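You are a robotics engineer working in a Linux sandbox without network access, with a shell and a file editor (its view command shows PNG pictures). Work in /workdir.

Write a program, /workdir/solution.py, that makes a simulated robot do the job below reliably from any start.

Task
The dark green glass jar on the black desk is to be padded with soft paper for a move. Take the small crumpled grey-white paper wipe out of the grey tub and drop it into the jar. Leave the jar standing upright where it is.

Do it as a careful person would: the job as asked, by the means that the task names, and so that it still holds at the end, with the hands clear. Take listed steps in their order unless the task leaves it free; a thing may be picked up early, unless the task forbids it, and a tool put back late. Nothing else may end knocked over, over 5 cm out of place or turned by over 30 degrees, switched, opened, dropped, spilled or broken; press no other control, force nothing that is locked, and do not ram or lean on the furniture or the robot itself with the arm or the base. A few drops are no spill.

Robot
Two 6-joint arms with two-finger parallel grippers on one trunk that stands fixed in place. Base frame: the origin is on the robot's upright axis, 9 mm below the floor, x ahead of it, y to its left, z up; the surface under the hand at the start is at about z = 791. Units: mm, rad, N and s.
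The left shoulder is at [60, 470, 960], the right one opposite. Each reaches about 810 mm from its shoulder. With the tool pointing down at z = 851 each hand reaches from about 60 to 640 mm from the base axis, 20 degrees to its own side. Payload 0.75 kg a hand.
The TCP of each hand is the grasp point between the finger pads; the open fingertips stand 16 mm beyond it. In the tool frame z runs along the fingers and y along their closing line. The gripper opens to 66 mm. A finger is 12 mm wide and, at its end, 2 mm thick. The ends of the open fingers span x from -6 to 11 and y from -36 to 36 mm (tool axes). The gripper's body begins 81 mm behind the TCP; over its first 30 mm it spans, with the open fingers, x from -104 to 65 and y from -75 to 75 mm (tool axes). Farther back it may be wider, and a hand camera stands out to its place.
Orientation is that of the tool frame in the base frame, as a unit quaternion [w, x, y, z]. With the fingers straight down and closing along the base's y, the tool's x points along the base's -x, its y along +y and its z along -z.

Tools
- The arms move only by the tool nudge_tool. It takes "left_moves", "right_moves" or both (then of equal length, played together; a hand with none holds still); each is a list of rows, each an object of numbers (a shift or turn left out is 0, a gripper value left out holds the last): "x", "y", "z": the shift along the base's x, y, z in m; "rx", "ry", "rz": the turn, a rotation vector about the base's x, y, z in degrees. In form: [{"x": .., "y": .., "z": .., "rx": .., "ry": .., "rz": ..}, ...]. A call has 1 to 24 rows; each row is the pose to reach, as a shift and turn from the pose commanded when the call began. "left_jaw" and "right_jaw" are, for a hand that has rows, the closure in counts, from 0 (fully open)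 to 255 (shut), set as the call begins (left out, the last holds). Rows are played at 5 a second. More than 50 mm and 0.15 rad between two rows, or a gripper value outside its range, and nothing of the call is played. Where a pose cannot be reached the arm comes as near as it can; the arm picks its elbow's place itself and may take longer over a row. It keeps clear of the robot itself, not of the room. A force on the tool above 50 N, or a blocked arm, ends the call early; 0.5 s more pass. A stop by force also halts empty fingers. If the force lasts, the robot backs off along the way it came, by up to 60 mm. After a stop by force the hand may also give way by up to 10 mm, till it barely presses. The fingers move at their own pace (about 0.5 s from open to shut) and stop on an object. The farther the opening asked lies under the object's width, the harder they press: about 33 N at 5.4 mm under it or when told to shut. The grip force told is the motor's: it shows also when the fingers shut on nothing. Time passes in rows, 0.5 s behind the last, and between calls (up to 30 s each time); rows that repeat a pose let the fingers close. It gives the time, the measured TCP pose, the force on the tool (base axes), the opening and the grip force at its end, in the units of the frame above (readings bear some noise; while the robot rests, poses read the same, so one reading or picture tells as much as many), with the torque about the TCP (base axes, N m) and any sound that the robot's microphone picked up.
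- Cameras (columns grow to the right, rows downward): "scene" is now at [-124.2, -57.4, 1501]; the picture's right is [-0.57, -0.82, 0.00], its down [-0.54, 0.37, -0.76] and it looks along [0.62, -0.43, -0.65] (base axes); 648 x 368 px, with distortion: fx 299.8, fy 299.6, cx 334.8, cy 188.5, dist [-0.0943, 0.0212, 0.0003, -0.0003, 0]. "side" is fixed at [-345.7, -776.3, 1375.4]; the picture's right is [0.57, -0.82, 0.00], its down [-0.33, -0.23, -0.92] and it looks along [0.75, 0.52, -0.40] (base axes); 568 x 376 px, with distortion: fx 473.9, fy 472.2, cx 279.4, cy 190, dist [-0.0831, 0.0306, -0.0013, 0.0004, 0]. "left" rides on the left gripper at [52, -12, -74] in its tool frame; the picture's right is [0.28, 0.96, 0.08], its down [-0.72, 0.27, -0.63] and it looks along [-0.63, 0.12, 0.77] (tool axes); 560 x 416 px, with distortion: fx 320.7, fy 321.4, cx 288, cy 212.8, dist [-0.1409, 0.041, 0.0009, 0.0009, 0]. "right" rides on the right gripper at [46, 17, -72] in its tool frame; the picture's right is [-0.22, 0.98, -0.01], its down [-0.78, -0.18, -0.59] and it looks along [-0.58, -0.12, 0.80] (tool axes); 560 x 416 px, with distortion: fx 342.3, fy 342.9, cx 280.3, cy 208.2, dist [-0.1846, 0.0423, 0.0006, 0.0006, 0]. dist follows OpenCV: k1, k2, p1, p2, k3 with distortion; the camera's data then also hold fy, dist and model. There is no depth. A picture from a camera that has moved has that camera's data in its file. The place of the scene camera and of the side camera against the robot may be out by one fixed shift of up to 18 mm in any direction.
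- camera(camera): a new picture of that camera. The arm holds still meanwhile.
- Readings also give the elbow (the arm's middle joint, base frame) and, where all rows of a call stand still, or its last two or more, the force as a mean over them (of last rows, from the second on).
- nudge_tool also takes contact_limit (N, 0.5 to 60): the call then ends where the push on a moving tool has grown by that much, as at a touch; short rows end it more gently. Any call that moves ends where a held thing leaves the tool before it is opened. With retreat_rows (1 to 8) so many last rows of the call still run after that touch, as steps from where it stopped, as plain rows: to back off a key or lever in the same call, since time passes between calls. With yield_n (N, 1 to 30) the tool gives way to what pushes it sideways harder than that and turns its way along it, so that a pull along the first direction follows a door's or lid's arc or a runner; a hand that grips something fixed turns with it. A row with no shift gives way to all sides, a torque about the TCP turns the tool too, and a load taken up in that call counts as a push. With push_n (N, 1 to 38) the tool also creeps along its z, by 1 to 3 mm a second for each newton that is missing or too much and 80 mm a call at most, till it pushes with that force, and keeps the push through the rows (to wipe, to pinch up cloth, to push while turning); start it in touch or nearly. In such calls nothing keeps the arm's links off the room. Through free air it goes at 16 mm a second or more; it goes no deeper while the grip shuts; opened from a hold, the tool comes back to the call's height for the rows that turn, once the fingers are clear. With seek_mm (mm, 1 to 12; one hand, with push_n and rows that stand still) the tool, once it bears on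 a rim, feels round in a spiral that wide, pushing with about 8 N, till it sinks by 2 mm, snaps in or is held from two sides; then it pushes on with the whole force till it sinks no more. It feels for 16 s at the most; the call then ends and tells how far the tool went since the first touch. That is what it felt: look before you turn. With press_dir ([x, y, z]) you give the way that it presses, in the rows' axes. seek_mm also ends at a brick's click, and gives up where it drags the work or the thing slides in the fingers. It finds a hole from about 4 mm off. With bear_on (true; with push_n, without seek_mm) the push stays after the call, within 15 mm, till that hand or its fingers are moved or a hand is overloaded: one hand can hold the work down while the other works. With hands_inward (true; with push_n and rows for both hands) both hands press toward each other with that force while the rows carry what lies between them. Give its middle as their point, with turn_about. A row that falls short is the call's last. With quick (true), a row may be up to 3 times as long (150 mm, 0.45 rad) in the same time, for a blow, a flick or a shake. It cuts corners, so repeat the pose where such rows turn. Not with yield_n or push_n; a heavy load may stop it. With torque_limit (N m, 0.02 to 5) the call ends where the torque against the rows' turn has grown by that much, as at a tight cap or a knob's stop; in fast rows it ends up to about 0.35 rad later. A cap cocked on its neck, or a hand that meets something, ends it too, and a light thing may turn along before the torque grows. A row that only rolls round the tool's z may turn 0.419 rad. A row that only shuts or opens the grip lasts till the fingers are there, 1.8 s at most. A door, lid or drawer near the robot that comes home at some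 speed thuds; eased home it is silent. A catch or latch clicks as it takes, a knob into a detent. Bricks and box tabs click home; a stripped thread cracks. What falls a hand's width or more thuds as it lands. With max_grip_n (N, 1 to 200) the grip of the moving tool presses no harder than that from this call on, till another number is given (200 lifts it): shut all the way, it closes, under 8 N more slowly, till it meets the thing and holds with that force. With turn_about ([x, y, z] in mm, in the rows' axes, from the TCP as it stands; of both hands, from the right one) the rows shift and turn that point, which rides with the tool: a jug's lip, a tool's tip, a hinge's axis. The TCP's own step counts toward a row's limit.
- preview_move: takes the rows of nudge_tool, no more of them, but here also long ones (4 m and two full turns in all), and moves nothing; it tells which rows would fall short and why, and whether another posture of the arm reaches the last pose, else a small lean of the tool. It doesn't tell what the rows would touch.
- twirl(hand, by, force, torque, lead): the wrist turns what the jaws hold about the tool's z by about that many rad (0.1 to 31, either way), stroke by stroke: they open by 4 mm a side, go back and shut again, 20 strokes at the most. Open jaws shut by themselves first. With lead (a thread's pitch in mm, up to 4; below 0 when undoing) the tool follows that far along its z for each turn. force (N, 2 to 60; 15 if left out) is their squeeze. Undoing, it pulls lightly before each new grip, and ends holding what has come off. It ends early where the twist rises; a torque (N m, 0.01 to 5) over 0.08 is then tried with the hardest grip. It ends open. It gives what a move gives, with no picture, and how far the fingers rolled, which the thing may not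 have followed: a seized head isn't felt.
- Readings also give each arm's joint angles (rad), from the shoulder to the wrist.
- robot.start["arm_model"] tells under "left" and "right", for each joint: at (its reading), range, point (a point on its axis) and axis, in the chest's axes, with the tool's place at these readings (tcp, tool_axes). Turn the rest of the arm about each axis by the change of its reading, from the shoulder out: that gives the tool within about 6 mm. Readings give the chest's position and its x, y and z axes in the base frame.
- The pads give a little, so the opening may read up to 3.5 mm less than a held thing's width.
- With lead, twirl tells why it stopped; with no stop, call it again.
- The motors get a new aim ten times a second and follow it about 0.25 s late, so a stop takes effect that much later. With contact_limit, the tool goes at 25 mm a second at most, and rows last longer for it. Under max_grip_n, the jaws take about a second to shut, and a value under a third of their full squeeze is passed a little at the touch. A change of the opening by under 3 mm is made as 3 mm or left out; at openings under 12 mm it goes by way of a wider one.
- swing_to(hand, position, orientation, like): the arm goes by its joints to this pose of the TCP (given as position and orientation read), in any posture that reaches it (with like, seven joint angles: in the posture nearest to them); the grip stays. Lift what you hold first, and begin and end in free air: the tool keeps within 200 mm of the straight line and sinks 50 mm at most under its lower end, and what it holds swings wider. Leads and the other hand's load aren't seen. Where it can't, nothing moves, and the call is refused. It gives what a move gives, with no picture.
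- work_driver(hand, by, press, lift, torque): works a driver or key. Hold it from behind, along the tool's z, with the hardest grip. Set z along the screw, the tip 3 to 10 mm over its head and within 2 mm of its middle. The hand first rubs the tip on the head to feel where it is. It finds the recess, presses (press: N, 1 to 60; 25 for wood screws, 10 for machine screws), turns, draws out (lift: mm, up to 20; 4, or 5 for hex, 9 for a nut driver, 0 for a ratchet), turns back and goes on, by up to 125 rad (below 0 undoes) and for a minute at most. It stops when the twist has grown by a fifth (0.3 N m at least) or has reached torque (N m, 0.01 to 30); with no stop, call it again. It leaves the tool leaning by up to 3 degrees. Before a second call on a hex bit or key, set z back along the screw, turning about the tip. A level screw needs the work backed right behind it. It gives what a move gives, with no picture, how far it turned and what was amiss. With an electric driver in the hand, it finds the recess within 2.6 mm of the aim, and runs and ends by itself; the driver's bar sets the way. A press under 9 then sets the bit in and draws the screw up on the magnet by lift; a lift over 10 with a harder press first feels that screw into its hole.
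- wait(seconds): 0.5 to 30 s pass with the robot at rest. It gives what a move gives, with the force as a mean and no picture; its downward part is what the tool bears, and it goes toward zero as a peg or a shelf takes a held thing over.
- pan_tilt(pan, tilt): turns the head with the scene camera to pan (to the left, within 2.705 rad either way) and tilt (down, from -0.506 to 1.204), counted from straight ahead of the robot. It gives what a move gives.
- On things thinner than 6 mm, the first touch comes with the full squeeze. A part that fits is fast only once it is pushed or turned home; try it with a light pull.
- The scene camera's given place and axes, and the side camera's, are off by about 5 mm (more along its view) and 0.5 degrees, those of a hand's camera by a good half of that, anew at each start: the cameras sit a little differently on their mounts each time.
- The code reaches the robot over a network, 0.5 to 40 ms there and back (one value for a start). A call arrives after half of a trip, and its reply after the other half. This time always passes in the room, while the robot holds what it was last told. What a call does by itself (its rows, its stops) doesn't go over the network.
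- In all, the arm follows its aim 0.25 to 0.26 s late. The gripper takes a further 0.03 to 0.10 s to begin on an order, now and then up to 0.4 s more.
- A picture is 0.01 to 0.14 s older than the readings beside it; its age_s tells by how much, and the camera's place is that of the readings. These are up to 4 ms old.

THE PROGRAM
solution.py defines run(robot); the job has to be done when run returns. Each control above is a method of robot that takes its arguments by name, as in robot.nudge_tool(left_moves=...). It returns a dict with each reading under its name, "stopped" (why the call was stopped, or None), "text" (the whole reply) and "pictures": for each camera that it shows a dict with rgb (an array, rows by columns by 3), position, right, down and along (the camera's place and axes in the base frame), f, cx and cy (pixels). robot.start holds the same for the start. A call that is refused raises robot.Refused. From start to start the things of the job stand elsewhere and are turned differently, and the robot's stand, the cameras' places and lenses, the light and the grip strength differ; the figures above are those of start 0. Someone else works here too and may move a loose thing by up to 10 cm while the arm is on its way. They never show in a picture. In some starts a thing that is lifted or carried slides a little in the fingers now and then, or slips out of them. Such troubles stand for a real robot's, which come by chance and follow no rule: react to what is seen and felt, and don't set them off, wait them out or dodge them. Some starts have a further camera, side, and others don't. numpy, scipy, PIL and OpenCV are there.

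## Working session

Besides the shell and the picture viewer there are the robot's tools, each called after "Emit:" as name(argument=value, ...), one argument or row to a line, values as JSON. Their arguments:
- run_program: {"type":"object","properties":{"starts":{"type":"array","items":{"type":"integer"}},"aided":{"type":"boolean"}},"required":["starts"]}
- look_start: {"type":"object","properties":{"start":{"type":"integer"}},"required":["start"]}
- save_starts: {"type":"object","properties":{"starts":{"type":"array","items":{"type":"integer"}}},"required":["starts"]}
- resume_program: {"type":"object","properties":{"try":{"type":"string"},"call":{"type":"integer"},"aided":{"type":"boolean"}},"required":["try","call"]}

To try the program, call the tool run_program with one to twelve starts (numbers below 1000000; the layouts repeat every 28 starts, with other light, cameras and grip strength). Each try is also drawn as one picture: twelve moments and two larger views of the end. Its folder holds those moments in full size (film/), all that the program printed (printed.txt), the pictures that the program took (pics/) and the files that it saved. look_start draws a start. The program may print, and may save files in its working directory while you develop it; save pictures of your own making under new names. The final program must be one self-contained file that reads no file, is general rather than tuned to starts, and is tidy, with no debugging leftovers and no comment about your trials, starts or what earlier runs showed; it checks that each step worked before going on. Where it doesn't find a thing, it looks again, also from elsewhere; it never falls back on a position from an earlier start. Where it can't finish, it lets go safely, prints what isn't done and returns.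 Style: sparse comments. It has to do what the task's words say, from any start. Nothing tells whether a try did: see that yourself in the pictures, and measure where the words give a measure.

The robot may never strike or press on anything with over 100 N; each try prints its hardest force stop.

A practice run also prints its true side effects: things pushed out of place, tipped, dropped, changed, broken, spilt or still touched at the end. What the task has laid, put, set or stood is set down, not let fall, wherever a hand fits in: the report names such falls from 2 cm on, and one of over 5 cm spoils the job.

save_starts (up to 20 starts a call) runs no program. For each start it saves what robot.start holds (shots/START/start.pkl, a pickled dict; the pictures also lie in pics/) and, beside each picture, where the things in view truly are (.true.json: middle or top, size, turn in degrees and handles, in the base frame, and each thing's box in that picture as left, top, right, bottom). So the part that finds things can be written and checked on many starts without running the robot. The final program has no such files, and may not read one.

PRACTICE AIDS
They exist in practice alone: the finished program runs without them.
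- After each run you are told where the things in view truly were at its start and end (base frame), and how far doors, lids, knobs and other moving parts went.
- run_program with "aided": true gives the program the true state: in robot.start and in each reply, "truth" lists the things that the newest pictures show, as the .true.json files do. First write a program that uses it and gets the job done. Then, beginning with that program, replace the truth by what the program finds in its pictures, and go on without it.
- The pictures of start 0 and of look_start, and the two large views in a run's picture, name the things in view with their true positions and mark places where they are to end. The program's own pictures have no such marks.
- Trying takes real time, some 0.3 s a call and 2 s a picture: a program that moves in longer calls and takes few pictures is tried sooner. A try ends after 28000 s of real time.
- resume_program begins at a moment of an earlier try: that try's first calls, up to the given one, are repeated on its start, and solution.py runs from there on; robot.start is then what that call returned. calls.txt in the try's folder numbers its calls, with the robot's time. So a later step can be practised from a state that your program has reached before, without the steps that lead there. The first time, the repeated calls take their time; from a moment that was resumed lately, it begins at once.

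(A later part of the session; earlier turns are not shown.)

```bash
cd /workdir && cat src/task.py
```

```text
# ---------------------------------------------------------------- the workplace

class Overview:
    """The head's picture of the desk, pieced together from where no arm was in the way."""

    def __init__(self, robot, arms):
        self.robot, self.arms = robot, arms
        self.view = self.miss = None
        self.shift = np.zeros(3)
        self.head, self.screen = self.find_monitor()
        self.bearing = heading_of(self.screen - self.head)
        robot.pan_tilt(pan=float(self.bearing) + 0.1, tilt=0.72)

    def find_monitor(self):
        view = View(self.robot.start["pictures"]["scene"])
        for pan in (0.0, 0.9, -0.9, 1.8, -1.8, 0.0):
            middle = find_screen_middle(view)
            if middle is not None:
                return view.origin, view.origin + 1050 * view.rays(middle)
            self.robot.pan_tilt(pan=pan, tilt=0.6)
            view = take_picture(self.robot, "scene")
        raise Trouble("the desk is not in sight")

    def passes(self, rays):
        return np.min([arm.miss(self.view.origin, rays, arm.position, arm.axes) for arm in self.arms], axis=0)

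    def refresh(self):
        old, self.view = self.view, take_picture(self.robot, "scene")
        self.view.origin += self.shift
        miss = np.minimum(self.passes(self.view.rays(self.view.pixels())), 30)
        if old is not None:
            shared, keep = np.minimum(miss, self.miss) > 0, self.miss > miss
            gain = np.median((self.view.rgb[shared] + 1) / (old.rgb[shared] + 1), axis=0)
            self.view.rgb[keep] = np.minimum(gain * old.rgb[keep], 255)
            miss = np.maximum(miss, self.miss)
        self.miss = miss

    def refresh_if_open(self, point):
        is_open = self.passes(unit(point - self.view.origin)) > 30
        if is_open:
            self.refresh()
        return is_open

    def renew(self, blocks):
        """Take the picture anew, drawing in the arms that hide parts of the desk."""
        self.view = None
        self.refresh()
        aside, down, _ = np.radians(lattice(np.arange(-24, 49, 3), np.arange(20, 63, 3), [0])).T
        rays = tool_axes(self.bearing + aside, np.pi / 2 - down)[:, :, 2]
        unseen = self.passes(rays) < 15
        in_front = [arm for arm in self.arms if np.cos(heading_of(arm.position - self.head) - self.bearing) > 0.64]
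        for _ in range(2):
            moved = False
            for arm in in_front:
                now = arm.miss(self.view.origin, rays, arm.position, arm.axes) < 15
                stands = arm.stands(self.screen)
                hides = np.array([arm.miss(self.view.origin, rays, *stand) < 15 for stand in stands])
                best = np.argmin(hides @ (unseen + 0.1))
                if np.mean(unseen & now & ~hides[best]) > 0.015:
                    arm.move(*stands[best], step=40.0, blocks=blocks)
                    moved = True
            if moved:
                self.refresh()
                unseen &= self.passes(rays) < 15

    def anchor(self, wipe):
        """Shift the head's camera sideways to see the wipe where the hand has found it; tell whether it does."""
        view = self.view
        offsets = wipe - view.onto(view.pixels(), wipe[2])
        likeness = wipe_likeness(view, wipe) * (np.linalg.norm(offsets + self.shift, axis=-1) < 55)
        if likeness.max() < 0.5:
            return False
        column, row = peak(likeness)
        self.shift += offsets[row, column]
        view.origin += offsets[row, column]
        return True


class Desk:
    """Where things stand, as the overview shows it. Lengths in the desk's own frame grow with its scale."""

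    def __init__(self, view):
        self.view = view
        corners = find_screen_edge(view)
        if corners is None:
            raise Trouble("the desk is not in sight")
        self.scale = min(np.arange(0.8, 1.2, 0.002), key=lambda scale: abs(
            apart(*view.onto(corners, FLOOR + scale * (DESK_HEIGHT + SCREEN_RISE))) - scale * SCREEN_WIDTH))
        self.z = FLOOR + self.scale * DESK_HEIGHT
        self.wipe_z = self.z + self.scale * WIPE_RISE
        left, right = view.onto(corners, self.z + self.scale * SCREEN_RISE)
        self.inward = heading_of(np.cross(left - right, UP))
        self.corner = at_height(left, self.z)
        self.frame = self.scale * np.array([level(self.inward), unit(left - right), UP])
        self.jar_radius = self.scale * JAR_RADIUS
        foot = self.find_vessel(jar_likeness(view), self.jar_radius)
        if foot is None:
            raise Trouble("the jar is not in sight")
        self.jar_top = self.z + JAR_HEIGHT * self.jar_radius
        self.mouth = at_height(foot, self.jar_top)
        self.glass = self.find_vessel(glass_likeness(view), self.scale * GLASS_RADIUS)
        self.tub, fit = find_tub(view, self.grid(6, margin=100), self.inward)
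        if fit < 0.75:
            raise Trouble("the tub is not in sight")
        self.tub_middle = self.tub.mean(0)

    def place(self, points):
        return self.corner + points @ self.frame

    def grid(self, step, margin=0):
        return self.place(lattice(*(np.arange(low + margin, high - margin, step) for low, high in DESK_TOP), [0]))

    def covers(self, points):
        local = ((points - self.corner) @ np.linalg.inv(self.frame))[..., :2]
        return np.all((local > DESK_TOP[:, 0]) & (local < DESK_TOP[:, 1]), axis=-1)

    def find_vessel(self, likeness, radius):
        foot, score = find_upright(self.view, likeness, self.grid(5), radius, JAR_HEIGHT * radius)
        return foot if score > 0.4 else None

    def wipe_spots(self, earlier=None):
        """Likely places of the wipe, best first; what is new since the earlier picture counts more."""
        view = self.view
        places = view.onto(view.pixels(), self.wipe_z)
        score = wipe_likeness(view, self.place(np.r_[DESK_TOP.mean(1), 0]))
        if earlier is not None:
            change = view.shade() - earlier.shade()
            change = blur(np.abs(blur(change, 1.0) - blur(change, 12.0)), 3.0)
            score = score + 0.6 * ramp(change, 0.04, 0.2)
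        score = score * self.covers(places)
        spots = []
        while len(spots) < 3 and score.max() > 0.5:
            column, row = peak(score)
            spots.append(places[row, column])
            score[np.linalg.norm(places - spots[-1], axis=-1) < 60] = 0
        return spots

    def blocks(self, with_jar=True):
        found = [Block(self.place(np.r_[a, 0]), self.place(np.r_[b, 0]), self.scale * radius,
                       self.z + self.scale * top, self.z + self.scale * bottom)
                 for a, b, radius, top, bottom in FURNITURE]
        found += [Block(corner, self.tub[i - 1], 2, corner[2]) for i, corner in enumerate(self.tub)]
        if self.glass is not None:
            radius = self.scale * GLASS_RADIUS
            found.append(Block(self.glass, self.glass, radius, self.z + JAR_HEIGHT * radius + 5))
        if with_jar:
            found.append(Block(self.mouth, self.mouth, self.jar_radius, self.mouth[2]))
        return found


class WipeTrack:
    """The wipe as one hand's camera has seen it so far."""

    def __init__(self, arm, guess, radius, squeezed):
        self.arm, self.middle = arm, guess
        self.expected = np.array([*guess, radius])
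        self.doubt = np.array([3.0, 1.5] if squeezed else [7.0, 1.0])  # of its height and its radius
        self.sightings = []

    def look(self, reach):
        """Take in one more picture; tell whether it shows the wipe and agrees with the others."""
        view = self.arm.look()
        patch = find_wipe(view, self.middle, reach, least=0.35 if self.sightings else 0.53)
        if patch is None:
            return False
        if self.sightings and not view.shows(patch):
            return True
        rays = view.rays(patch)
        ray = unit(rays.mean(0))
        size = np.sqrt(2 * np.mean(np.sum((rays - ray) ** 2, 1)))
        self.sightings.append(Sighting(self.arm.position, view, ray, size))
        self.middle, misfit = triangulate(self.sightings, self.expected, self.doubt)
        return misfit < 4.5

    def confirm(self, reach):
        if not self.look(reach):
            raise Trouble("the wipe is no longer where it was")


# ---------------------------------------------------------------- the job

class Job:
    def __init__(self, robot):
        readings = dict(robot.start)
        self.robot = robot
        self.arms = [Arm(robot, side, readings) for side in SIDES]
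        self.overview = self.desk = self.arm = None
        self.first_view = self.left_at = self.rest_z = None
        self.needs_relay = False
        self.agreed = True

    def attempt(self):
        """One go at the job from wherever things are now; tell whether it is done."""
        spots = self.survey()
        carrier, helper = sorted(self.arms, key=lambda arm: apart(arm.shoulder, self.desk.mouth))
        self.arm, idle = (helper, carrier) if self.needs_relay else (carrier, helper)
        self.stand_aside(idle, spots[0])
        track = self.search(spots)
        if track is None:
            if self.left_at is None or self.needs_relay or not self.open_over_jar():
                raise Lost("the wipe is not in sight")
            return True
        self.align_desk(track.middle)
        self.pick(track)
        if self.needs_relay:
            self.needs_relay = False
            self.open_in_tub(self.arms)
            return False
        if not self.open_over_jar():
            raise Trouble("the wipe is not seen in the jar")
        return True

    def survey(self):
        """Look the desk over with the head; give the places where the hand should look for the wipe."""
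        self.overview = self.overview or Overview(self.robot, self.arms)
        self.overview.renew(self.desk.blocks() if self.desk else ())
        self.desk = Desk(self.overview.view)
        spots = self.desk.wipe_spots(self.first_view)
        self.first_view = self.first_view or self.overview.view
        tub, jar = self.desk.tub_middle, self.desk.mouth
        front = tub - 80 * level(self.desk.inward)
        if self.left_at is None:
            inside = [spot for spot in spots if apart(spot, tub) < 200]
            spots = [*inside[:1], tub, front, *(spot for spot in spots if apart(spot, tub) >= 200)]
        else:
            spots = [*spots[:1], self.left_at, tub, (tub + jar) / 2, *spots[1:], front]
        return [at_height(spot, self.rest_z or self.desk.wipe_z) for spot in spots]

    def stand_aside(self, arm, wipe):
        def room(position):
            return min(apart(position, wipe), apart(position, self.desk.mouth))

        stand = max(arm.stands(self.overview.screen), key=lambda stand: min(room(stand[0]), 460))
        if room(arm.position) < min(room(stand[0]), 460) - 30:
            arm.move(*stand, step=40.0, blocks=self.desk.blocks())

    def search(self, spots):
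        self.arm.let_go()
        track = self.inspect(spots[0])
        for spot in spots[1:]:
            with suppress(OutOfReach):
                track = track or self.inspect(spot)
        return track

    def inspect(self, spot):
        """Look at a place from three sides; give the wipe's track if it lies there."""
        arm, blocks = self.arm, self.desk.blocks()
        track = WipeTrack(arm, spot, self.desk.scale * WIPE_RADIUS, squeezed=self.rest_z is not None)
        outward = 40 if arm.side == "left" else -40
        refreshed = False
        for height, aside, reach in ((210, 0, 170), (155, outward, 70), (130, -outward, 50)):
            arm.move(*arm.pose_to_see(track.middle, height, aside, blocks), blocks=blocks)
            if not track.look(reach):
                return None
            refreshed = refreshed or self.overview.refresh_if_open(track.middle)
        return track if len(track.sightings) > 1 else None

    def align_desk(self, wipe):
        """Bring what the head has seen in line with the hand; where the two disagree, look the desk over anew."""
        agreed_before, self.agreed = self.agreed, self.overview.anchor(at_height(wipe, self.desk.wipe_z))
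        if agreed_before and not self.agreed:
            raise Trouble("things have been moved")
        self.desk = Desk(self.overview.view)

    def pick(self, track):
        arm, blocks = self.arm, self.desk.blocks()
        plan = plan_pinch(arm, track.middle, blocks)
        if not plan.works:
            raise OutOfReach(f"the {arm.side} hand cannot get at the wipe")
        if plan.gap < FULL_GAP:
            arm.set_gap(plan.gap)
        arm.move(plan.position + 100 * way_out(plan.axes), plan.axes, blocks=blocks)
        track.confirm(45)
        hover = plan.position + 26 * way_out(plan.axes) + min(plan.clearance / 2, 8) * plan.axes[:, 0]
        arm.move(hover, plan.axes, step=12.0)
        track.confirm(35)
        pinch = pinch_position(track.middle, arm.axes)
        aside = (pinch - arm.position) @ arm.axes[:, 1]
        if abs(aside) > 6:
            arm.move(arm.position + aside * arm.axes[:, 1], step=8.0)
        arm.settle(pinch)
        track.confirm(25)
        arm.settle(pinch_position(track.middle, arm.axes))
        arm.touch_down()
        self.left_at, self.rest_z = track.middle, self.rest_z or track.middle[2]
        arm.set_gap(HOLD_GAP)
        arm.loaded = True
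        arm.check_hold()
        pinched = arm.look()
        arm.rise(self.desk.jar_top + 60)
        if (self.held_middle([pinched, arm.look()]) - HELD)[0] > 11:
            raise Trouble("the fingers have caught only the wipe's edge")

    def held_middle(self, views):
        """The pinched wipe's middle in the tool frame, from pictures of which the last is just taken."""
        arm = self.arm
        outward = unit(np.cross([0, 1, 0], HELD - arm.camera))
        edge, score = find_held_edge(views, arm.position + arm.axes @ HELD, arm.axes @ outward, arm.axes[:, 1])
        return HELD + (score > 0.45) * np.clip(edge - self.desk.scale * WIPE_RADIUS, -6, 15) * outward

    def open_in_tub(self, arms):
        """Lay what the fingers may hold where all of these arms can get at it."""
        arm, desk, blocks = self.arm, self.desk, self.desk.blocks()
        shares = np.linspace(0.2, 0.8, 7)
        sides = np.array([desk.tub[1] - desk.tub[0], desk.tub[3] - desk.tub[0], UP])
        spots = at_height(desk.tub[0], self.rest_z) + lattice(shares, shares, [0]) @ sides
        spot = min(spots, key=lambda spot: sum(plan_pinch(one, spot, blocks).cost for one in arms))
        plan = plan_pinch(arm, spot + 3 * UP, blocks)
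        if not plan.works:
            raise Trouble("there is no room to lay the wipe down")
        arm.move(plan.position + 110 * way_out(plan.axes), plan.axes, blocks=blocks)
        arm.move(plan.position + 28 * way_out(plan.axes), step=15.0)
        if arm.loaded:
            self.left_at = spot
            arm.settle(plan.position)
        arm.let_go(HALF_GAP)
        arm.rise(desk.jar_top + 60)

    def open_over_jar(self):
        """Drop what the fingers may hold into the jar; tell whether the wipe then lies in it."""
        arm, desk = self.arm, self.desk
        try:
            self.go_over_jar()
            self.left_at = desk.mouth
        except Slipped:
            if apart(arm.position, desk.mouth) > apart(arm.position, desk.tub_middle):
                raise
            # So near the jar it may have fallen in, or it may still hang loosely in the fingers.
            self.left_at = arm.position
            arm.rise(desk.jar_top + 70)
            self.go_over_jar()
        over = arm.position
        arm.let_go(HALF_GAP)
        arm.let_go()
        inside = self.sees_wipe_in_jar()
        arm.move(before(over, desk.inward, 10, 30), step=10.0)
        inside = inside or self.sees_wipe_in_jar()
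        if arm.feels_wipe():
            raise Trouble("the wipe clings to a finger")
        arm.move(before(over, desk.inward, 130, 70), step=20.0)
        return inside

    def go_over_jar(self):
        arm, desk = self.arm, self.desk
        for _ in range(4):
            planned = desk.mouth
            plan = plan_release(arm, planned, desk.inward, desk.blocks(with_jar=False))
            if not plan.works:
                raise Trouble("the hand cannot get over the jar")
            height = (plan.position + plan.axes @ HELD - planned)[2]
            arm.move(before(plan.position, desk.inward), plan.axes, blocks=desk.blocks())
            views = self.look_for_jar(plan)
            if apart(planned, desk.mouth) < 40 and self.centre_over_jar(self.held_middle(views[-2:]), height):
                return
            arm.rise(desk.jar_top + 70)
        raise Trouble("the jar does not stay in sight")

    def past_wipe(self, view):
        view = copy(view)
        view.hide(self.arm.position + self.arm.axes @ HELD + WIPE_RADIUS * ring(16) @ view.axes)
        return view

    def sight_jar(self, view, reach):
        """Take the jar's place from the hand's picture if enough of it shows; give how well it fits."""
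        desk = self.desk
        guess = at_height(desk.mouth, desk.jar_top)
        mouth, fit, shown = fit_jar(self.past_wipe(view), guess, desk.jar_radius, reach)
        if fit > 0.45 and fit * shown > 0.12:
            desk.mouth = mouth
        return fit, shown

    def look_for_jar(self, plan):
        """Look where the jar should stand, then round that place; give the pictures taken."""
        arm, desk = self.arm, self.desk
        span = np.arange(-150, 151, 15)
        lookouts = plan.position + lattice(span, span, [55])
        axes = np.tile(plan.axes, (len(lookouts), 1, 1))
        barred = np.maximum(35 - arm.clearance(lookouts, axes, arm.gap, desk.blocks()), 0) / 20
        barred += 10 * (arm.reserve(lookouts, axes) < 0)
        views = [arm.look()]
        for guess in desk.mouth + np.vstack([np.zeros(3), 80 * ring(5)]):
            view, steps = self.past_wipe(views[-1]), lookouts - arm.position
            outlines, _ = jar_outline(view, guess - steps, 1.25 * desk.jar_radius)
            shown = np.isfinite(view.sample(view.shade(), outlines)).mean(1)
            arm.move(lookouts[np.argmax(shown - barred - np.linalg.norm(steps, axis=1) / 1000)], step=20.0)
            views.append(arm.look())
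            fit, shown = self.sight_jar(views[-1], 135)
            if fit > 0.45 and fit * shown > 0.2:
                return views
        raise Trouble("the jar is not in sight")

    def centre_over_jar(self, held, height):
        arm, desk = self.arm, self.desk

        def goal():
            return desk.mouth + height * UP - arm.axes @ held

        for back, up in ((35, 35), (15, 15), (0, 0), (0, 0), (0, 0)):
            arm.move(before(goal(), desk.inward, back, up), step=8.0 + back / 5)
            fit, shown = self.sight_jar(arm.look(), 20 + back)
            if fit < 0.25 and (shown > 0.2 or back == 0):
                return False
            if arm.is_at(goal()):
                return True
        return apart(goal(), arm.position) < 8

    def sees_wipe_in_jar(self):
        return lies_in_jar(self.arm.look(), self.desk.mouth, self.desk.jar_radius) > 0.66

    def recover(self, trouble):
        """Get the hand free and empty."""
        arm = self.arm
        if arm is None:
            return
        if isinstance(trouble, (OutOfReach, Lost)):
            self.needs_relay = not self.needs_relay
        if isinstance(trouble, Slipped):
            self.left_at = arm.position
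        for _ in range(3):
            with suppress(Trouble, self.robot.Refused):
                arm.rise(self.desk.jar_top + 60)
                if arm.shut:
                    self.open_in_tub([arm])
                return


def run(robot):
    job, troubles = Job(robot), []
    while len(troubles) < ATTEMPTS and sum(isinstance(trouble, Lost) for trouble in troubles) < SEARCHES:
        try:
            if job.attempt():
                print("The wipe is in the jar.")
                return
        except (Trouble, robot.Refused) as trouble:
            troubles.append(trouble)
            job.recover(trouble)
    print(f"Not done: the wipe has not been put into the jar ({troubles[-1]}).")
```

```bash
cd /workdir && cat src/vision.py && cat brief.py && cat opt_slip.py && cat src/devtail.py 2>/dev/null || cat devtail.py
```

```text
# ---------------------------------------------------------------- pictures

class View:
    def __init__(self, picture):
        self.rgb = np.asarray(picture["rgb"], np.float32)
        self.origin = np.array(picture["position"], float)
        self.axes = np.array([picture["right"], picture["down"], picture["along"]], float)
        self.focal = np.array([picture["f"], picture.get("fy", picture["f"])])
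        self.centre = np.array([picture["cx"], picture["cy"]])
        self.dist = np.array(picture.get("dist", np.zeros(5)), float)
        self.shape = self.rgb.shape[:2]
        self.hidden = np.zeros(self.shape, bool)

    def rays(self, pixels):
        bent = flat = (np.asarray(pixels, float) - self.centre) / self.focal
        for _ in range(6):
            flat = bent / self.bend(flat)
        return unit(np.concatenate([flat, np.ones_like(flat[..., :1])], -1) @ self.axes)

    def bend(self, flat):
        square = np.minimum(np.sum(flat ** 2, -1, keepdims=True), 2.5)
        return 1 + self.dist[0] * square + self.dist[1] * square ** 2

    def project(self, points):
        local = (points - self.origin) @ self.axes.T
        flat = local[..., :2] / np.maximum(local[..., 2:], 1.0)
        return self.centre + self.focal * flat * self.bend(flat)

    def onto(self, pixels, z):
        rays = self.rays(pixels)
        return self.origin + rays * (z - self.origin[2]) / np.minimum(rays[..., 2:], -1e-3)

    def pixels(self):
        return np.moveaxis(np.indices(self.shape)[::-1], 0, -1)

    def pixels_per_mm(self, points):
        return self.focal[0] / np.maximum((points - self.origin) @ self.axes[2], 30.0)

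    def sample(self, image, points):
        """The image's values where the points show; NaN where they are out of sight."""
        where = np.moveaxis(self.project(points), -1, 0)[::-1]
        return ndimage.map_coordinates(np.where(self.hidden, np.nan, image), where, order=1, cval=np.nan)

    def shows(self, pixels):
        covered = ndimage.map_coordinates(self.hidden.astype(float), pixels.T[::-1], order=0, cval=1)
        return covered.mean() < 0.02

    def hide(self, points):
        corners = np.clip(self.project(points), -5000, 5000).astype(np.int32)
        self.hidden = cv2.fillConvexPoly(self.hidden.astype(np.uint8), cv2.convexHull(corners), 1) > 0

    def shade(self):
        return np.log(self.rgb.mean(-1) + 12)

    def tints(self):
        """Red and blue against green, as log ratios, with the colour cast taken out."""
        logs = np.log(blur(self.rgb, 1.0) + 6)
        ratios = logs[..., ::2] - logs[..., 1:2]
        return np.moveaxis(ratios - np.median(ratios[logs[..., 1] < 5], axis=0), -1, 0)


def take_picture(robot, camera):
    return View(robot.camera(camera=camera)["pictures"][camera])


def blur(image, sigma):
    return cv2.GaussianBlur(image.astype(np.float32), (0, 0), sigma)


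def ramp(value, zero, one):
    return np.clip((value - zero) / (one - zero), 0, 1)


def disc(radius):
    span = np.arange(-int(radius), int(radius) + 1)
    return (np.hypot(span, span[:, None]) <= radius).astype(np.uint8)


def peak(image):
    return np.array(np.unravel_index(np.argmax(image), image.shape)[::-1])


def jar_likeness(view):
    red, blue = view.tints()
    return ramp(blue, -0.12, -0.34) * ramp(red, 0.03, -0.04)


def greenness(view):
    red, blue = view.tints()
    return -(0.6 * red + 0.4 * blue) * ramp(blue - red, 0.3, 0.15)


def glass_likeness(view):
    red, blue = view.tints()
    return ramp(red, -0.3, -0.7) * ramp(blue, 0.55, 0.35)


# ---------------------------------------------------------------- finding things

def find_screen_middle(view):
    """The pixel where the monitor's blue tracks are densest."""
    red, blue = view.tints()
    brightest, darkest = cv2.dilate(view.rgb[..., 2], disc(3)), cv2.erode(view.rgb[..., 0], disc(6))
    lit = brightest > 0.75 * np.percentile(view.rgb[..., 2], 99.5)
    tracks = lit & (blue - red > 0.2) & (darkest < 0.6 * brightest)
    density = blur(tracks & (view.rays(view.pixels())[..., 2] > -0.72), 0.08 * view.focal[0])
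    return peak(density) if density.max() > 0.15 else None


def find_screen_edge(view):
    """The pixels of the lit screen's lower left and lower right corner."""
    middle = find_screen_middle(view)
    if middle is None:
        return None
    blue = blur(view.rgb[..., 2], 0.8)
    near = np.linalg.norm(view.pixels() - middle, axis=-1) < 0.12 * view.focal[0]
    parts, _ = ndimage.label(ndimage.binary_opening(blue > 0.58 * np.percentile(blue[near], 90)))
    screen = parts == np.argmax(np.bincount(parts[near & (parts > 0)]))
    hull = cv2.convexHull(view.pixels()[screen].astype(np.float32))
    corners = cv2.approxPolyN(hull, 4).reshape(-1, 2)
    lower = corners[np.argsort(view.rays(corners)[:, 2])[:2]]
    return lower[np.argsort(lower[:, 0])]


def find_upright(view, likeness, feet, radius, height):
    """The foot, among those given, of the upright cylinder that best covers the likeness."""
    away = unit((feet - view.origin) * [1, 1, 0])
    frames = np.stack([radius * away, radius * np.cross(UP, away), np.tile(height * UP, (len(feet), 1))], 1)
    levels = np.linspace(0, 1, 6)
    inner = np.vstack([lattice([0], [-0.65, 0, 0.65], levels), [[-0.65, 0, 0], [0.65, 0, 1]]])
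    outer = np.vstack([lattice([0], [-1.35, 1.35], levels), lattice([-1.35], [-0.6, 0, 0.6], [0]),
                       lattice([1.35], [-0.6, 0, 0.6], [1])])
    inside, outside = (np.nan_to_num(view.sample(likeness, feet[:, None] + part @ frames), nan=0.3).mean(1)
                       for part in (inner, outer))
    best = np.argmax(inside - outside)
    return feet[best], inside[best] - outside[best]


def find_tub(view, places, heading):
    """The rim's corners of the tub that stands at about one of the places, and how well they fit."""
    pale = blur(np.log(view.rgb.min(-1) + 12), 0.7)
    papery = ramp(blur(pale, 4.0) - np.nanmedian(view.sample(pale, places)), 0.4, 0.65)
    signs = np.array([[-1, -1, 0], [1, -1, 0], [1, 1, 0], [-1, 1, 0]])
    shares = np.linspace(0.08, 0.92, 8)[:, None, None, None]

    def contrast(bright, dark, full):
        step = view.sample(pale, bright) - view.sample(pale, dark)
        return np.maximum(np.nan_to_num(np.clip(step / full, -1, 1)).mean(0), 0)

    def fit(middles, turn, width):
        corners = Rotation.from_rotvec(turn * UP).apply(signs * TUB_SHAPE * width / 2)
        rise = width * TUB_SHAPE * UP
        runs = np.roll(corners, -1, 0) - corners
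        out = unit(np.cross(runs, UP))
        feet = middles[:, None] + corners + shares * runs
        far = np.sum((feet[0] - view.origin) * out, -1) > 0
        away = np.where(far[..., None], out, -out)
        rim = feet + rise
        edge = np.maximum(contrast(rim - 2 * away, rim + 5 * away, 0.5), contrast(rim - out, rim + 5 * out, 0.5))
        crease = np.minimum(contrast(feet + 10 * out, feet, 0.15), contrast(feet - 20 * out, feet, 0.15))
        foot = np.where(far, crease, contrast(feet - 2 * out, feet + 6 * out, 0.5))
        floor = np.nan_to_num(view.sample(papery, middles + 30 * level(heading)))
        score = np.sqrt(edge + 0.5 * foot).mean(-1) - 0.4 * floor
        return score.max(), middles[np.argmax(score)], corners + rise

    nearby = lattice(np.arange(-8, 9, 2), np.arange(-8, 9, 2), [0])
    fits = []
    for width in np.arange(245, 330, 7):
        _, rough, _ = fit(places, heading, width)
        fits += [fit(rough + nearby, heading + turn, width) for turn in np.linspace(-0.15, 0.15, 11)]
    score, middle, corners = max(fits, key=lambda found: found[0])
    return middle + corners, score


def crinkle(shade):
    """From 0 to 1: how much the shade varies in all directions at once."""
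    down, right = np.gradient(shade)
    a, b, c = blur(right * right, 1.3), blur(down * down, 1.3), blur(right * down, 1.3)
    gap = np.hypot(a - b, 2 * c)
    weak, strong = np.sqrt(np.maximum(a + b - gap, 0)), np.sqrt(a + b + gap)
    grain = np.percentile(weak, 30)
    return ramp(weak - 0.2 * strong, grain + 0.002, 1.5 * grain + 0.02)


def wipe_likeness(view, place):
    """High on pale, crinkled patches with calm surroundings, as large as the wipe would be at that place."""
    radius = WIPE_RADIUS * view.pixels_per_mm(place)
    scale = 9.6 / radius
    shade = blur(view.shade(), max(0.5, 0.5 / scale))
    shade = cv2.resize(shade, None, fx=scale, fy=scale, interpolation=cv2.INTER_CUBIC)
    inner, outer = disc(7.5), disc(18) - np.pad(disc(12), 6)

    def mean(image, kernel):
        return cv2.filter2D(image, -1, kernel / kernel.sum())

    busy = crinkle(shade)
    uneven = np.sqrt(np.maximum(mean(shade ** 2, outer) - mean(shade, outer) ** 2, 0))
    score = mean(busy, inner) - mean(busy, outer) - 0.2 * ramp(uneven, 0.1, 0.5)
    red, blue = (blur(tint, radius / 2) for tint in view.tints())
    return cv2.resize(score, view.shape[::-1]) * ramp(np.hypot(red, blue + 0.03), 0.3, 0.18)


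def trace_wipe(view, pixel, place):
    """The pixels of the crinkled patch round that pixel, if it has the bulk of a wipe."""
    scale, half = 28.5 / (WIPE_RADIUS * view.pixels_per_mm(place)), 56
    warp = np.c_[scale * np.eye(2), half - scale * np.asarray(pixel, float)]
    shade = cv2.warpAffine(blur(view.shade(), max(0.6, 0.7 / scale)), warp, (2 * half + 1,) * 2,
                           flags=cv2.INTER_CUBIC, borderMode=cv2.BORDER_REPLICATE)
    sharp = blur(np.abs(shade - blur(shade, 1.6)), 0.9)
    reach = np.hypot(*(np.indices(shade.shape) - half))
    calm, busy = np.median(sharp[reach > 34]), np.median(sharp[reach < 18])
    patch = (sharp > calm + 0.45 * (busy - calm)).astype(np.uint8)
    ground = np.median(shade[reach > 34])
    if np.median(shade[reach < 18]) > ground + 0.45:  # on a dark top, leave out thin pale things such as a cable
        patch &= cv2.dilate(cv2.erode(blur(shade, 1.5), disc(8)), disc(12)) > ground + 0.15
    patch = ndimage.binary_fill_holes(cv2.morphologyEx(patch, cv2.MORPH_CLOSE, disc(2.5)) & (reach < 38))
    body = cv2.morphologyEx(patch.astype(np.uint8), cv2.MORPH_OPEN, disc(13))
    return pixel + (np.argwhere(body)[:, ::-1] - half) / scale if body[half, half] else None


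def find_wipe(view, place, reach, least):
    """The pixels of the likeliest wipe within `reach` of the place."""
    places = view.onto(view.pixels(), place[2])
    likeness = wipe_likeness(view, place) * ((np.linalg.norm(places - place, axis=-1) < reach) & ~view.hidden)
    while likeness.max() > least:
        column, row = pixel = peak(likeness)
        patch = trace_wipe(view, pixel, places[row, column])
        if patch is not None:
            return patch
        likeness[np.linalg.norm(places - places[row, column], axis=-1) < 2 * WIPE_RADIUS] = 0
    return None


@dataclass
class Sighting:
    """A ball seen from a hand: where the hand and its camera were, its direction and angular radius."""
    hand: np.ndarray
    view: View
    ray: np.ndarray
    size: float


def triangulate(sightings, expected, doubt):
    """The wipe's middle and the worst misfit. The hand's tilt is taken to be misread alike in all sightings."""
    def misfit(x):
        terms = [x[4:] / 0.05, (x[2:4] - expected[2:]) / doubt]
        for seen in sightings:
            tilt = Rotation.from_rotvec(x[4:] @ seen.view.axes)
            offset = tilt.apply(x[:3] - seen.hand) + seen.hand - seen.view.origin
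            distance = np.linalg.norm(offset)
            drift = 0.5 + np.linalg.norm(seen.hand - sightings[-1].hand) / 50
            foreshortening = np.sqrt(np.linalg.norm(seen.ray * [WIPE_FLATNESS, WIPE_FLATNESS, 1]))
            terms += [(offset - distance * seen.ray) / drift, [(distance * seen.size / foreshortening - x[3]) / 0.7]]
        return np.concatenate(terms)

    fit = least_squares(misfit, np.r_[expected, 0, 0, 0], x_scale=[1] * 4 + [0.01] * 3)
    return fit.x[:3], np.abs(fit.fun).max()


def find_held_edge(views, middle, outward, across):
    """How far outward from `middle` a crinkled thing sticks out of the shut fingers, and how clearly.

    Only what stays the same in all of the hand's pictures counts; the lengths are those of the last one."""
    lengths = np.arange(-10, 56, 0.5)
    points = middle + lengths[:, None, None] * outward + np.arange(-9, 9.1, 0.5)[:, None] * across
    shades = [blur(view.shade(), 1.2) for view in views]
    details = np.array([shade - blur(shade, 3.0) for shade in shades])
    sharp = np.maximum(details.min(0), -details.max(0))
    grain = np.median(np.abs(details))
    busy = views[-1].sample(ramp(cv2.dilate(sharp, disc(2)), 3 * grain, 3 * grain + 0.03), points)
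    profile = np.nansum(busy, 1) / np.maximum(np.isfinite(busy).sum(1), 8)
    drop = np.convolve(profile, np.r_[np.full(10, -0.06), np.full(24, 1 / 24)], "valid")
    return lengths[np.argmax(drop) + 24], drop.max()


def fit_jar(view, mouth, radius, reach):
    """The jar's mouth within `reach` of the guess, how well its outline fits and how much of it shows."""
    green = blur(ramp(greenness(view), 0.04, 0.13), 0.7)

    def contrast(mouths, band):
        edge, outward = jar_outline(view, mouths, radius)
        return view.sample(green, edge - band * outward) - 1.5 * view.sample(green, edge + band * outward)

    guess, rise = mouth, 9.0
    for step in (min(reach / 10, 5.0), 2.0, 0.7):
        span = np.arange(-reach, reach + 0.1, step)
        mouths = mouth + lattice(span, span, np.linspace(-rise, rise, 7))
        score = np.nan_to_num(contrast(mouths, max(step, 1.0))).mean(1)
        mouth = mouths[np.argmax(score - 0.0002 * np.linalg.norm((mouths - guess) * [1, 1, 10], axis=1))]
        reach, rise = 2 * step, 0.7 * rise
    edges = contrast(mouth[None], 2.0)
    mouth = view.onto(view.project(mouth), (mouth[2] + guess[2]) / 2)
    return mouth, np.nansum(edges) / max(np.isfinite(edges).sum(), 20), np.isfinite(edges).mean()


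def jar_outline(view, mouths, radius):
    around = ring(72)
    wall_shows = ((view.origin - mouths) @ around.T > radius)[..., None]
    return mouths[:, None] + radius * (around - JAR_HEIGHT * wall_shows * UP), around * (1 + wall_shows)


def lies_in_jar(view, mouth, radius):
    """From 0 to 1: how surely a colourless patch of the wipe's size lies on the jar's green bottom."""
    green = blur(greenness(view), 1.0)
    spots = lattice(np.linspace(-1, 1, 21), np.linspace(-1, 1, 21), [0])
    spots = 0.85 * radius * spots[np.linalg.norm(spots, axis=1) <= 1]
    spots = mouth + (0.6 - JAR_HEIGHT) * radius * UP + spots[:, None]
    inside = view.sample(green, spots + radius * np.vstack([0.12 * ring(24), 0.3 * ring(24)]))
    outside = view.sample(green, spots + 0.8 * radius * ring(24))
    middle = np.median(inside, axis=1, keepdims=True)
    return np.max((inside < 0.045).mean(1) * (outside > middle + 0.045).mean(1))
import sys,glob,re
for f in sorted(glob.glob(f'runs/{sys.argv[1]}*/out.txt'),key=lambda f:int(f.split('start')[1].split('/')[0])):
    o=[];last='';J=[]
    for l in open(f):
        l=re.sub(r'\s+',' ',l).replace('[ ','[');w=l.split(' ')
        if w[1]=='look':last=l[l.index('['):].split(' tool')[0];o+=['LOOKFAIL']*(w[2]=='False')
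        if w[1]=='pinch':o.append('pinch'+l.split('pinch')[1].strip().replace(' 66.0',''))
        if w[1]=='grip' and float(w[2])<20:o.append(f'{last} g{w[2]}:{w[3]}/{w[4]}');last=''
        if w[1]=='touch':o.append('td'+l[l.index('['):l.index(']')+1])
        if w[1]=='edge':o.append(f'e{w[2]}/{w[4]}')
        if w[1]=='release':o.append('rel'+l.split('release')[1].strip())
        if w[1]=='jar':J.append('%.0f'%(10*float(w[-2])*float(w[-3])))
        if w[1]=='centred':o.append('jar'+','.join(J)+' '+w[2][0]+l[l.index('['):].strip());J=[]
        if w[1]=='inside':o.append('in'+w[2])
        if w[1] in('TROUBLE','INJECT'):o.append('\n     '+l.strip()[:70])
    print(f.split('start')[1].split('/')[0],*o)

old_play=Arm.play
def play(a,ps,ax):
    b=G['b'];J=tw('pen jar');f=sys._getframe(3).f_code.co_name
    if a.loaded and not G.get('slipped') and f=='go_over_jar':
        G['slipped']=1;rs=np.random.RandomState(int(b.start['pictures']['scene']['rgb'].sum())%100000);n=int(len(ps)*rs.uniform(.45,1))
        old_play(a,ps[:n],ax[:n]);a.set_gap(40);a.set_gap(HOLD_GAP);P('INJECT at',a.position,loud=1);a.check_hold();return False
    return old_play(a,ps,ax)
Arm.play=play
ATTEMPTS=3

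import pickle,sys,traceback,time
OPT=@OPT@
class Log:
    def __init__(s,r):
        s.r=r;s.start=r.start;s.Refused=r.Refused;s.log=[('start',{},r.start)];s.T={};s.note(r.start);s.t=0
    def note(s,o):
        t=o.get('truth') or []
        if isinstance(t,dict):t=t.get('things',[])
        for x in t:
            n=x['name']
            if n in s.T and n!='book' and apart(x['centre'],s.T[n]['centre'])>4 and not (n=='crumpled wipe' and G.get('picked')):P('MOVED',n,s.T[n]['centre'],x['centre'],loud=1)
            s.T[n]=x
    def __getattr__(s,n):
        def f(**k):
            fr=sys._getframe(1);tag=''
            while fr and not tag:
                if isinstance(fr.f_locals.get('self'),Job):tag=fr.f_code.co_name
                fr=fr.f_back
            if max(k.get('left_jaw',0),k.get('right_jaw',0))>150:G['picked']=1
            if 'hook' in G:G['hook'](n,tag,k)
            o=getattr(s.r,n)(**k);s.t=o.get('time',s.t);s.note(o);s.log.append((n+':'+tag,k,dict(o,T=dict(s.T))))
            if o.get('stopped'):P('STOP',tag,o['stopped'][:90],loud='left the tool' not in o['stopped'])
            if 'heard' in o['text']:P('heard',tag,o.get('heard'))
            return o
        return f
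G={}
def P(*a,loud=0):
    print('%.0f'%G['b'].t if 'b' in G else 0,*a,file=G['F'])
    if loud and not (G.get('quiet') and a[0]=='MOVED'):print('%.0f'%G['b'].t,*a)
def spy(owner,name,show,fail=None):
    f=owner[name] if isinstance(owner,dict) else getattr(owner,name)
    def g(*a,**k):
        try:r=f(*a,**k)
        except Exception as e:
            if fail:fail(e)
            raise
        show(r,*a,**k);return r
    if isinstance(owner,dict):owner[name]=g
    else:setattr(owner,name,g)
def tw(n='crumpled wipe'):
    t=G['b'].T.get(n)
    if not t:return np.zeros(3)
    return np.array(t['centre'][:2]+[t['foot_top_z'][1]]) if n=='pen jar' else np.array(t['centre'])
def dump(job,*a):
    d=job.desk;v=d.view;im=np.ascontiguousarray((255*(v.rgb[...,::-1]/255.)**.7).astype(np.uint8));I=lambda p:v.project(p).round().astype(np.int32)
    for b in d.blocks():cv2.polylines(im,[I(np.array([at_height(b.a,max(b.bottom,d.z)),at_height(b.a,b.top),at_height(b.b,b.top),at_height(b.b,max(b.bottom,d.z))]))],False,(0,0,255))
    cv2.polylines(im,[I(d.place(lattice(DESK_TOP[0],DESK_TOP[1],[0])[[0,1,3,2]]))],True,(0,255,255))
    G['n']=G.get('n',0)+1;cv2.imwrite('desk%d.png'%G['n'],im)
    P('desk z %.0f sc %.3f in %.1f'%(d.z,d.scale,np.degrees(d.inward)),'jar',d.mouth-tw('pen jar'),'shift',job.overview.shift,'glass',d.glass)
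spy(Arm,'move',lambda r,a,p,*x,**k:P('  mv',a.side[0],p,'err',a.position-p,'F%.0f/%.0f'%(np.linalg.norm(a.readings[a.side+'_contact_force']),a.readings[a.side+'_contact_force'][2]),'g',a.gap,a.readings[a.side+'_grip_force'],'REACH'*('reach' in a.readings['text'])))
spy(Arm,'set_gap',lambda r,a,g:P('grip',g,a.gap,a.readings[a.side+'_grip_force']))
spy(Arm,'nod',lambda r,a,g:G.setdefault('nods',[]).append((g,a.position[2])))
spy(Arm,'touch_down',lambda r,a:P('touch','['+' '.join(('%.0f' if g<0 else '%.0f^')%(z-G['pz']) for g,z in G.pop('nods'))+']'))
spy(Arm,'settle',lambda r,a,p:G.update(pz=p[2]))
spy(globals(),'triangulate',lambda r,*a:G.update(m=r[1]))
spy(globals(),'find_held_edge',lambda r,*a:P('edge %.1f q %.2f'%r))
spy(WipeTrack,'look',lambda r,t,*a:P('look',r,len(t.sightings),t.middle-tw(),'m%.1f'%G.pop('m',-1),'tool',(t.middle-t.arm.position)@t.arm.axes))
spy(Job,'survey',lambda r,j,*a:dump(j));spy(Job,'align_desk',lambda r,j,*a:dump(j))
spy(Job,'survey',lambda r,j:P('spots',[(s-tw()).round().tolist() for s in r]))
spy(Job,'attempt',lambda r,j:P('attempt',r,loud=not r),lambda e:P('TROUBLE',repr(e)[:150],loud=1))
spy(Job,'centre_over_jar',lambda r,j,*a:P('centred',r,tw()-tw('pen jar')))
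spy(globals(),'find_tub',lambda r,*a:P('tub %.2f'%r[1]))
spy(globals(),'find_upright',lambda r,*a:P('upright %.2f'%r[1]))
spy(globals(),'fit_jar',lambda r,*a:P('jar',r[0]-tw('pen jar'),'%.2f %.2f'%r[1:]))
spy(globals(),'lies_in_jar',lambda r,*a:P('inside %.2f'%r))
ang=lambda p:(Rotation.from_matrix(p.axes).as_euler('ZYZ',degrees=True)*[1,-1,1]+[0,180,0]).round()
spy(globals(),'plan_release',lambda r,*a:P('release',ang(r),'clr %.0f'%r.clearance))
spy(globals(),'plan_pinch',lambda r,*a:sys._getframe(2).f_code.co_name[0]!='<' and P('pinch',ang(r),r.gap,'clr %.0f'%r.clearance))
real_run=run
def run(robot):
    np.set_printoptions(suppress=True,precision=1);G.clear();G['F']=open('out.txt','w');G['b']=b=Log(robot)
    try:
        exec(OPT,globals());real_run(b)
    except Exception:print(traceback.format_exc()[-900:])
    finally:P('end cpu %.0f'%time.process_time());pickle.dump(b.log,open('log.pkl','wb'));G['F'].close()
```

```bash
cd /workdir && python build.py dev && python mock.py 016_start9 | tail -5; ls -d tries/* 2>/dev/null | tail -3; ls
```

```text
built 1283
The wipe is in the jar.
__pycache__
a1.py
a2.py
aided1.py
an1.py
an2.py
an3.py
an4.py
an5.py
an6.py
an7.py
an8.py
an9.py
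brief.py
build.py
dev.py
devtail.py
e1.py
e2.py
e3.py
e4.py
e5.py
e6.py
ed.py
fr.py
lm.py
lm2.py
logwrap.py
lp.py
mkaided.py
mkset.py
mock.py
mont.py
opt_slip.py
opt_touch.py
pc2.py
pics
plancheck.py
room.py
room2.py
runs
set.pkl
shots
sight.pkl
sm.py
solution.py
src
src_bak1
src_bak2
src_old
start0
t1.py
t2.py
t3.py
t4.py
t5.py
t6.py
t7.py
tab.py
v1.py
v10.py
v11.py
v12.py
v13.py
v14.py
v15.py
v2.py
v3.py
v3b.py
v4.py
v5.py
v6.py
v7.py
v8.py
v9.py
x_cling.py
```

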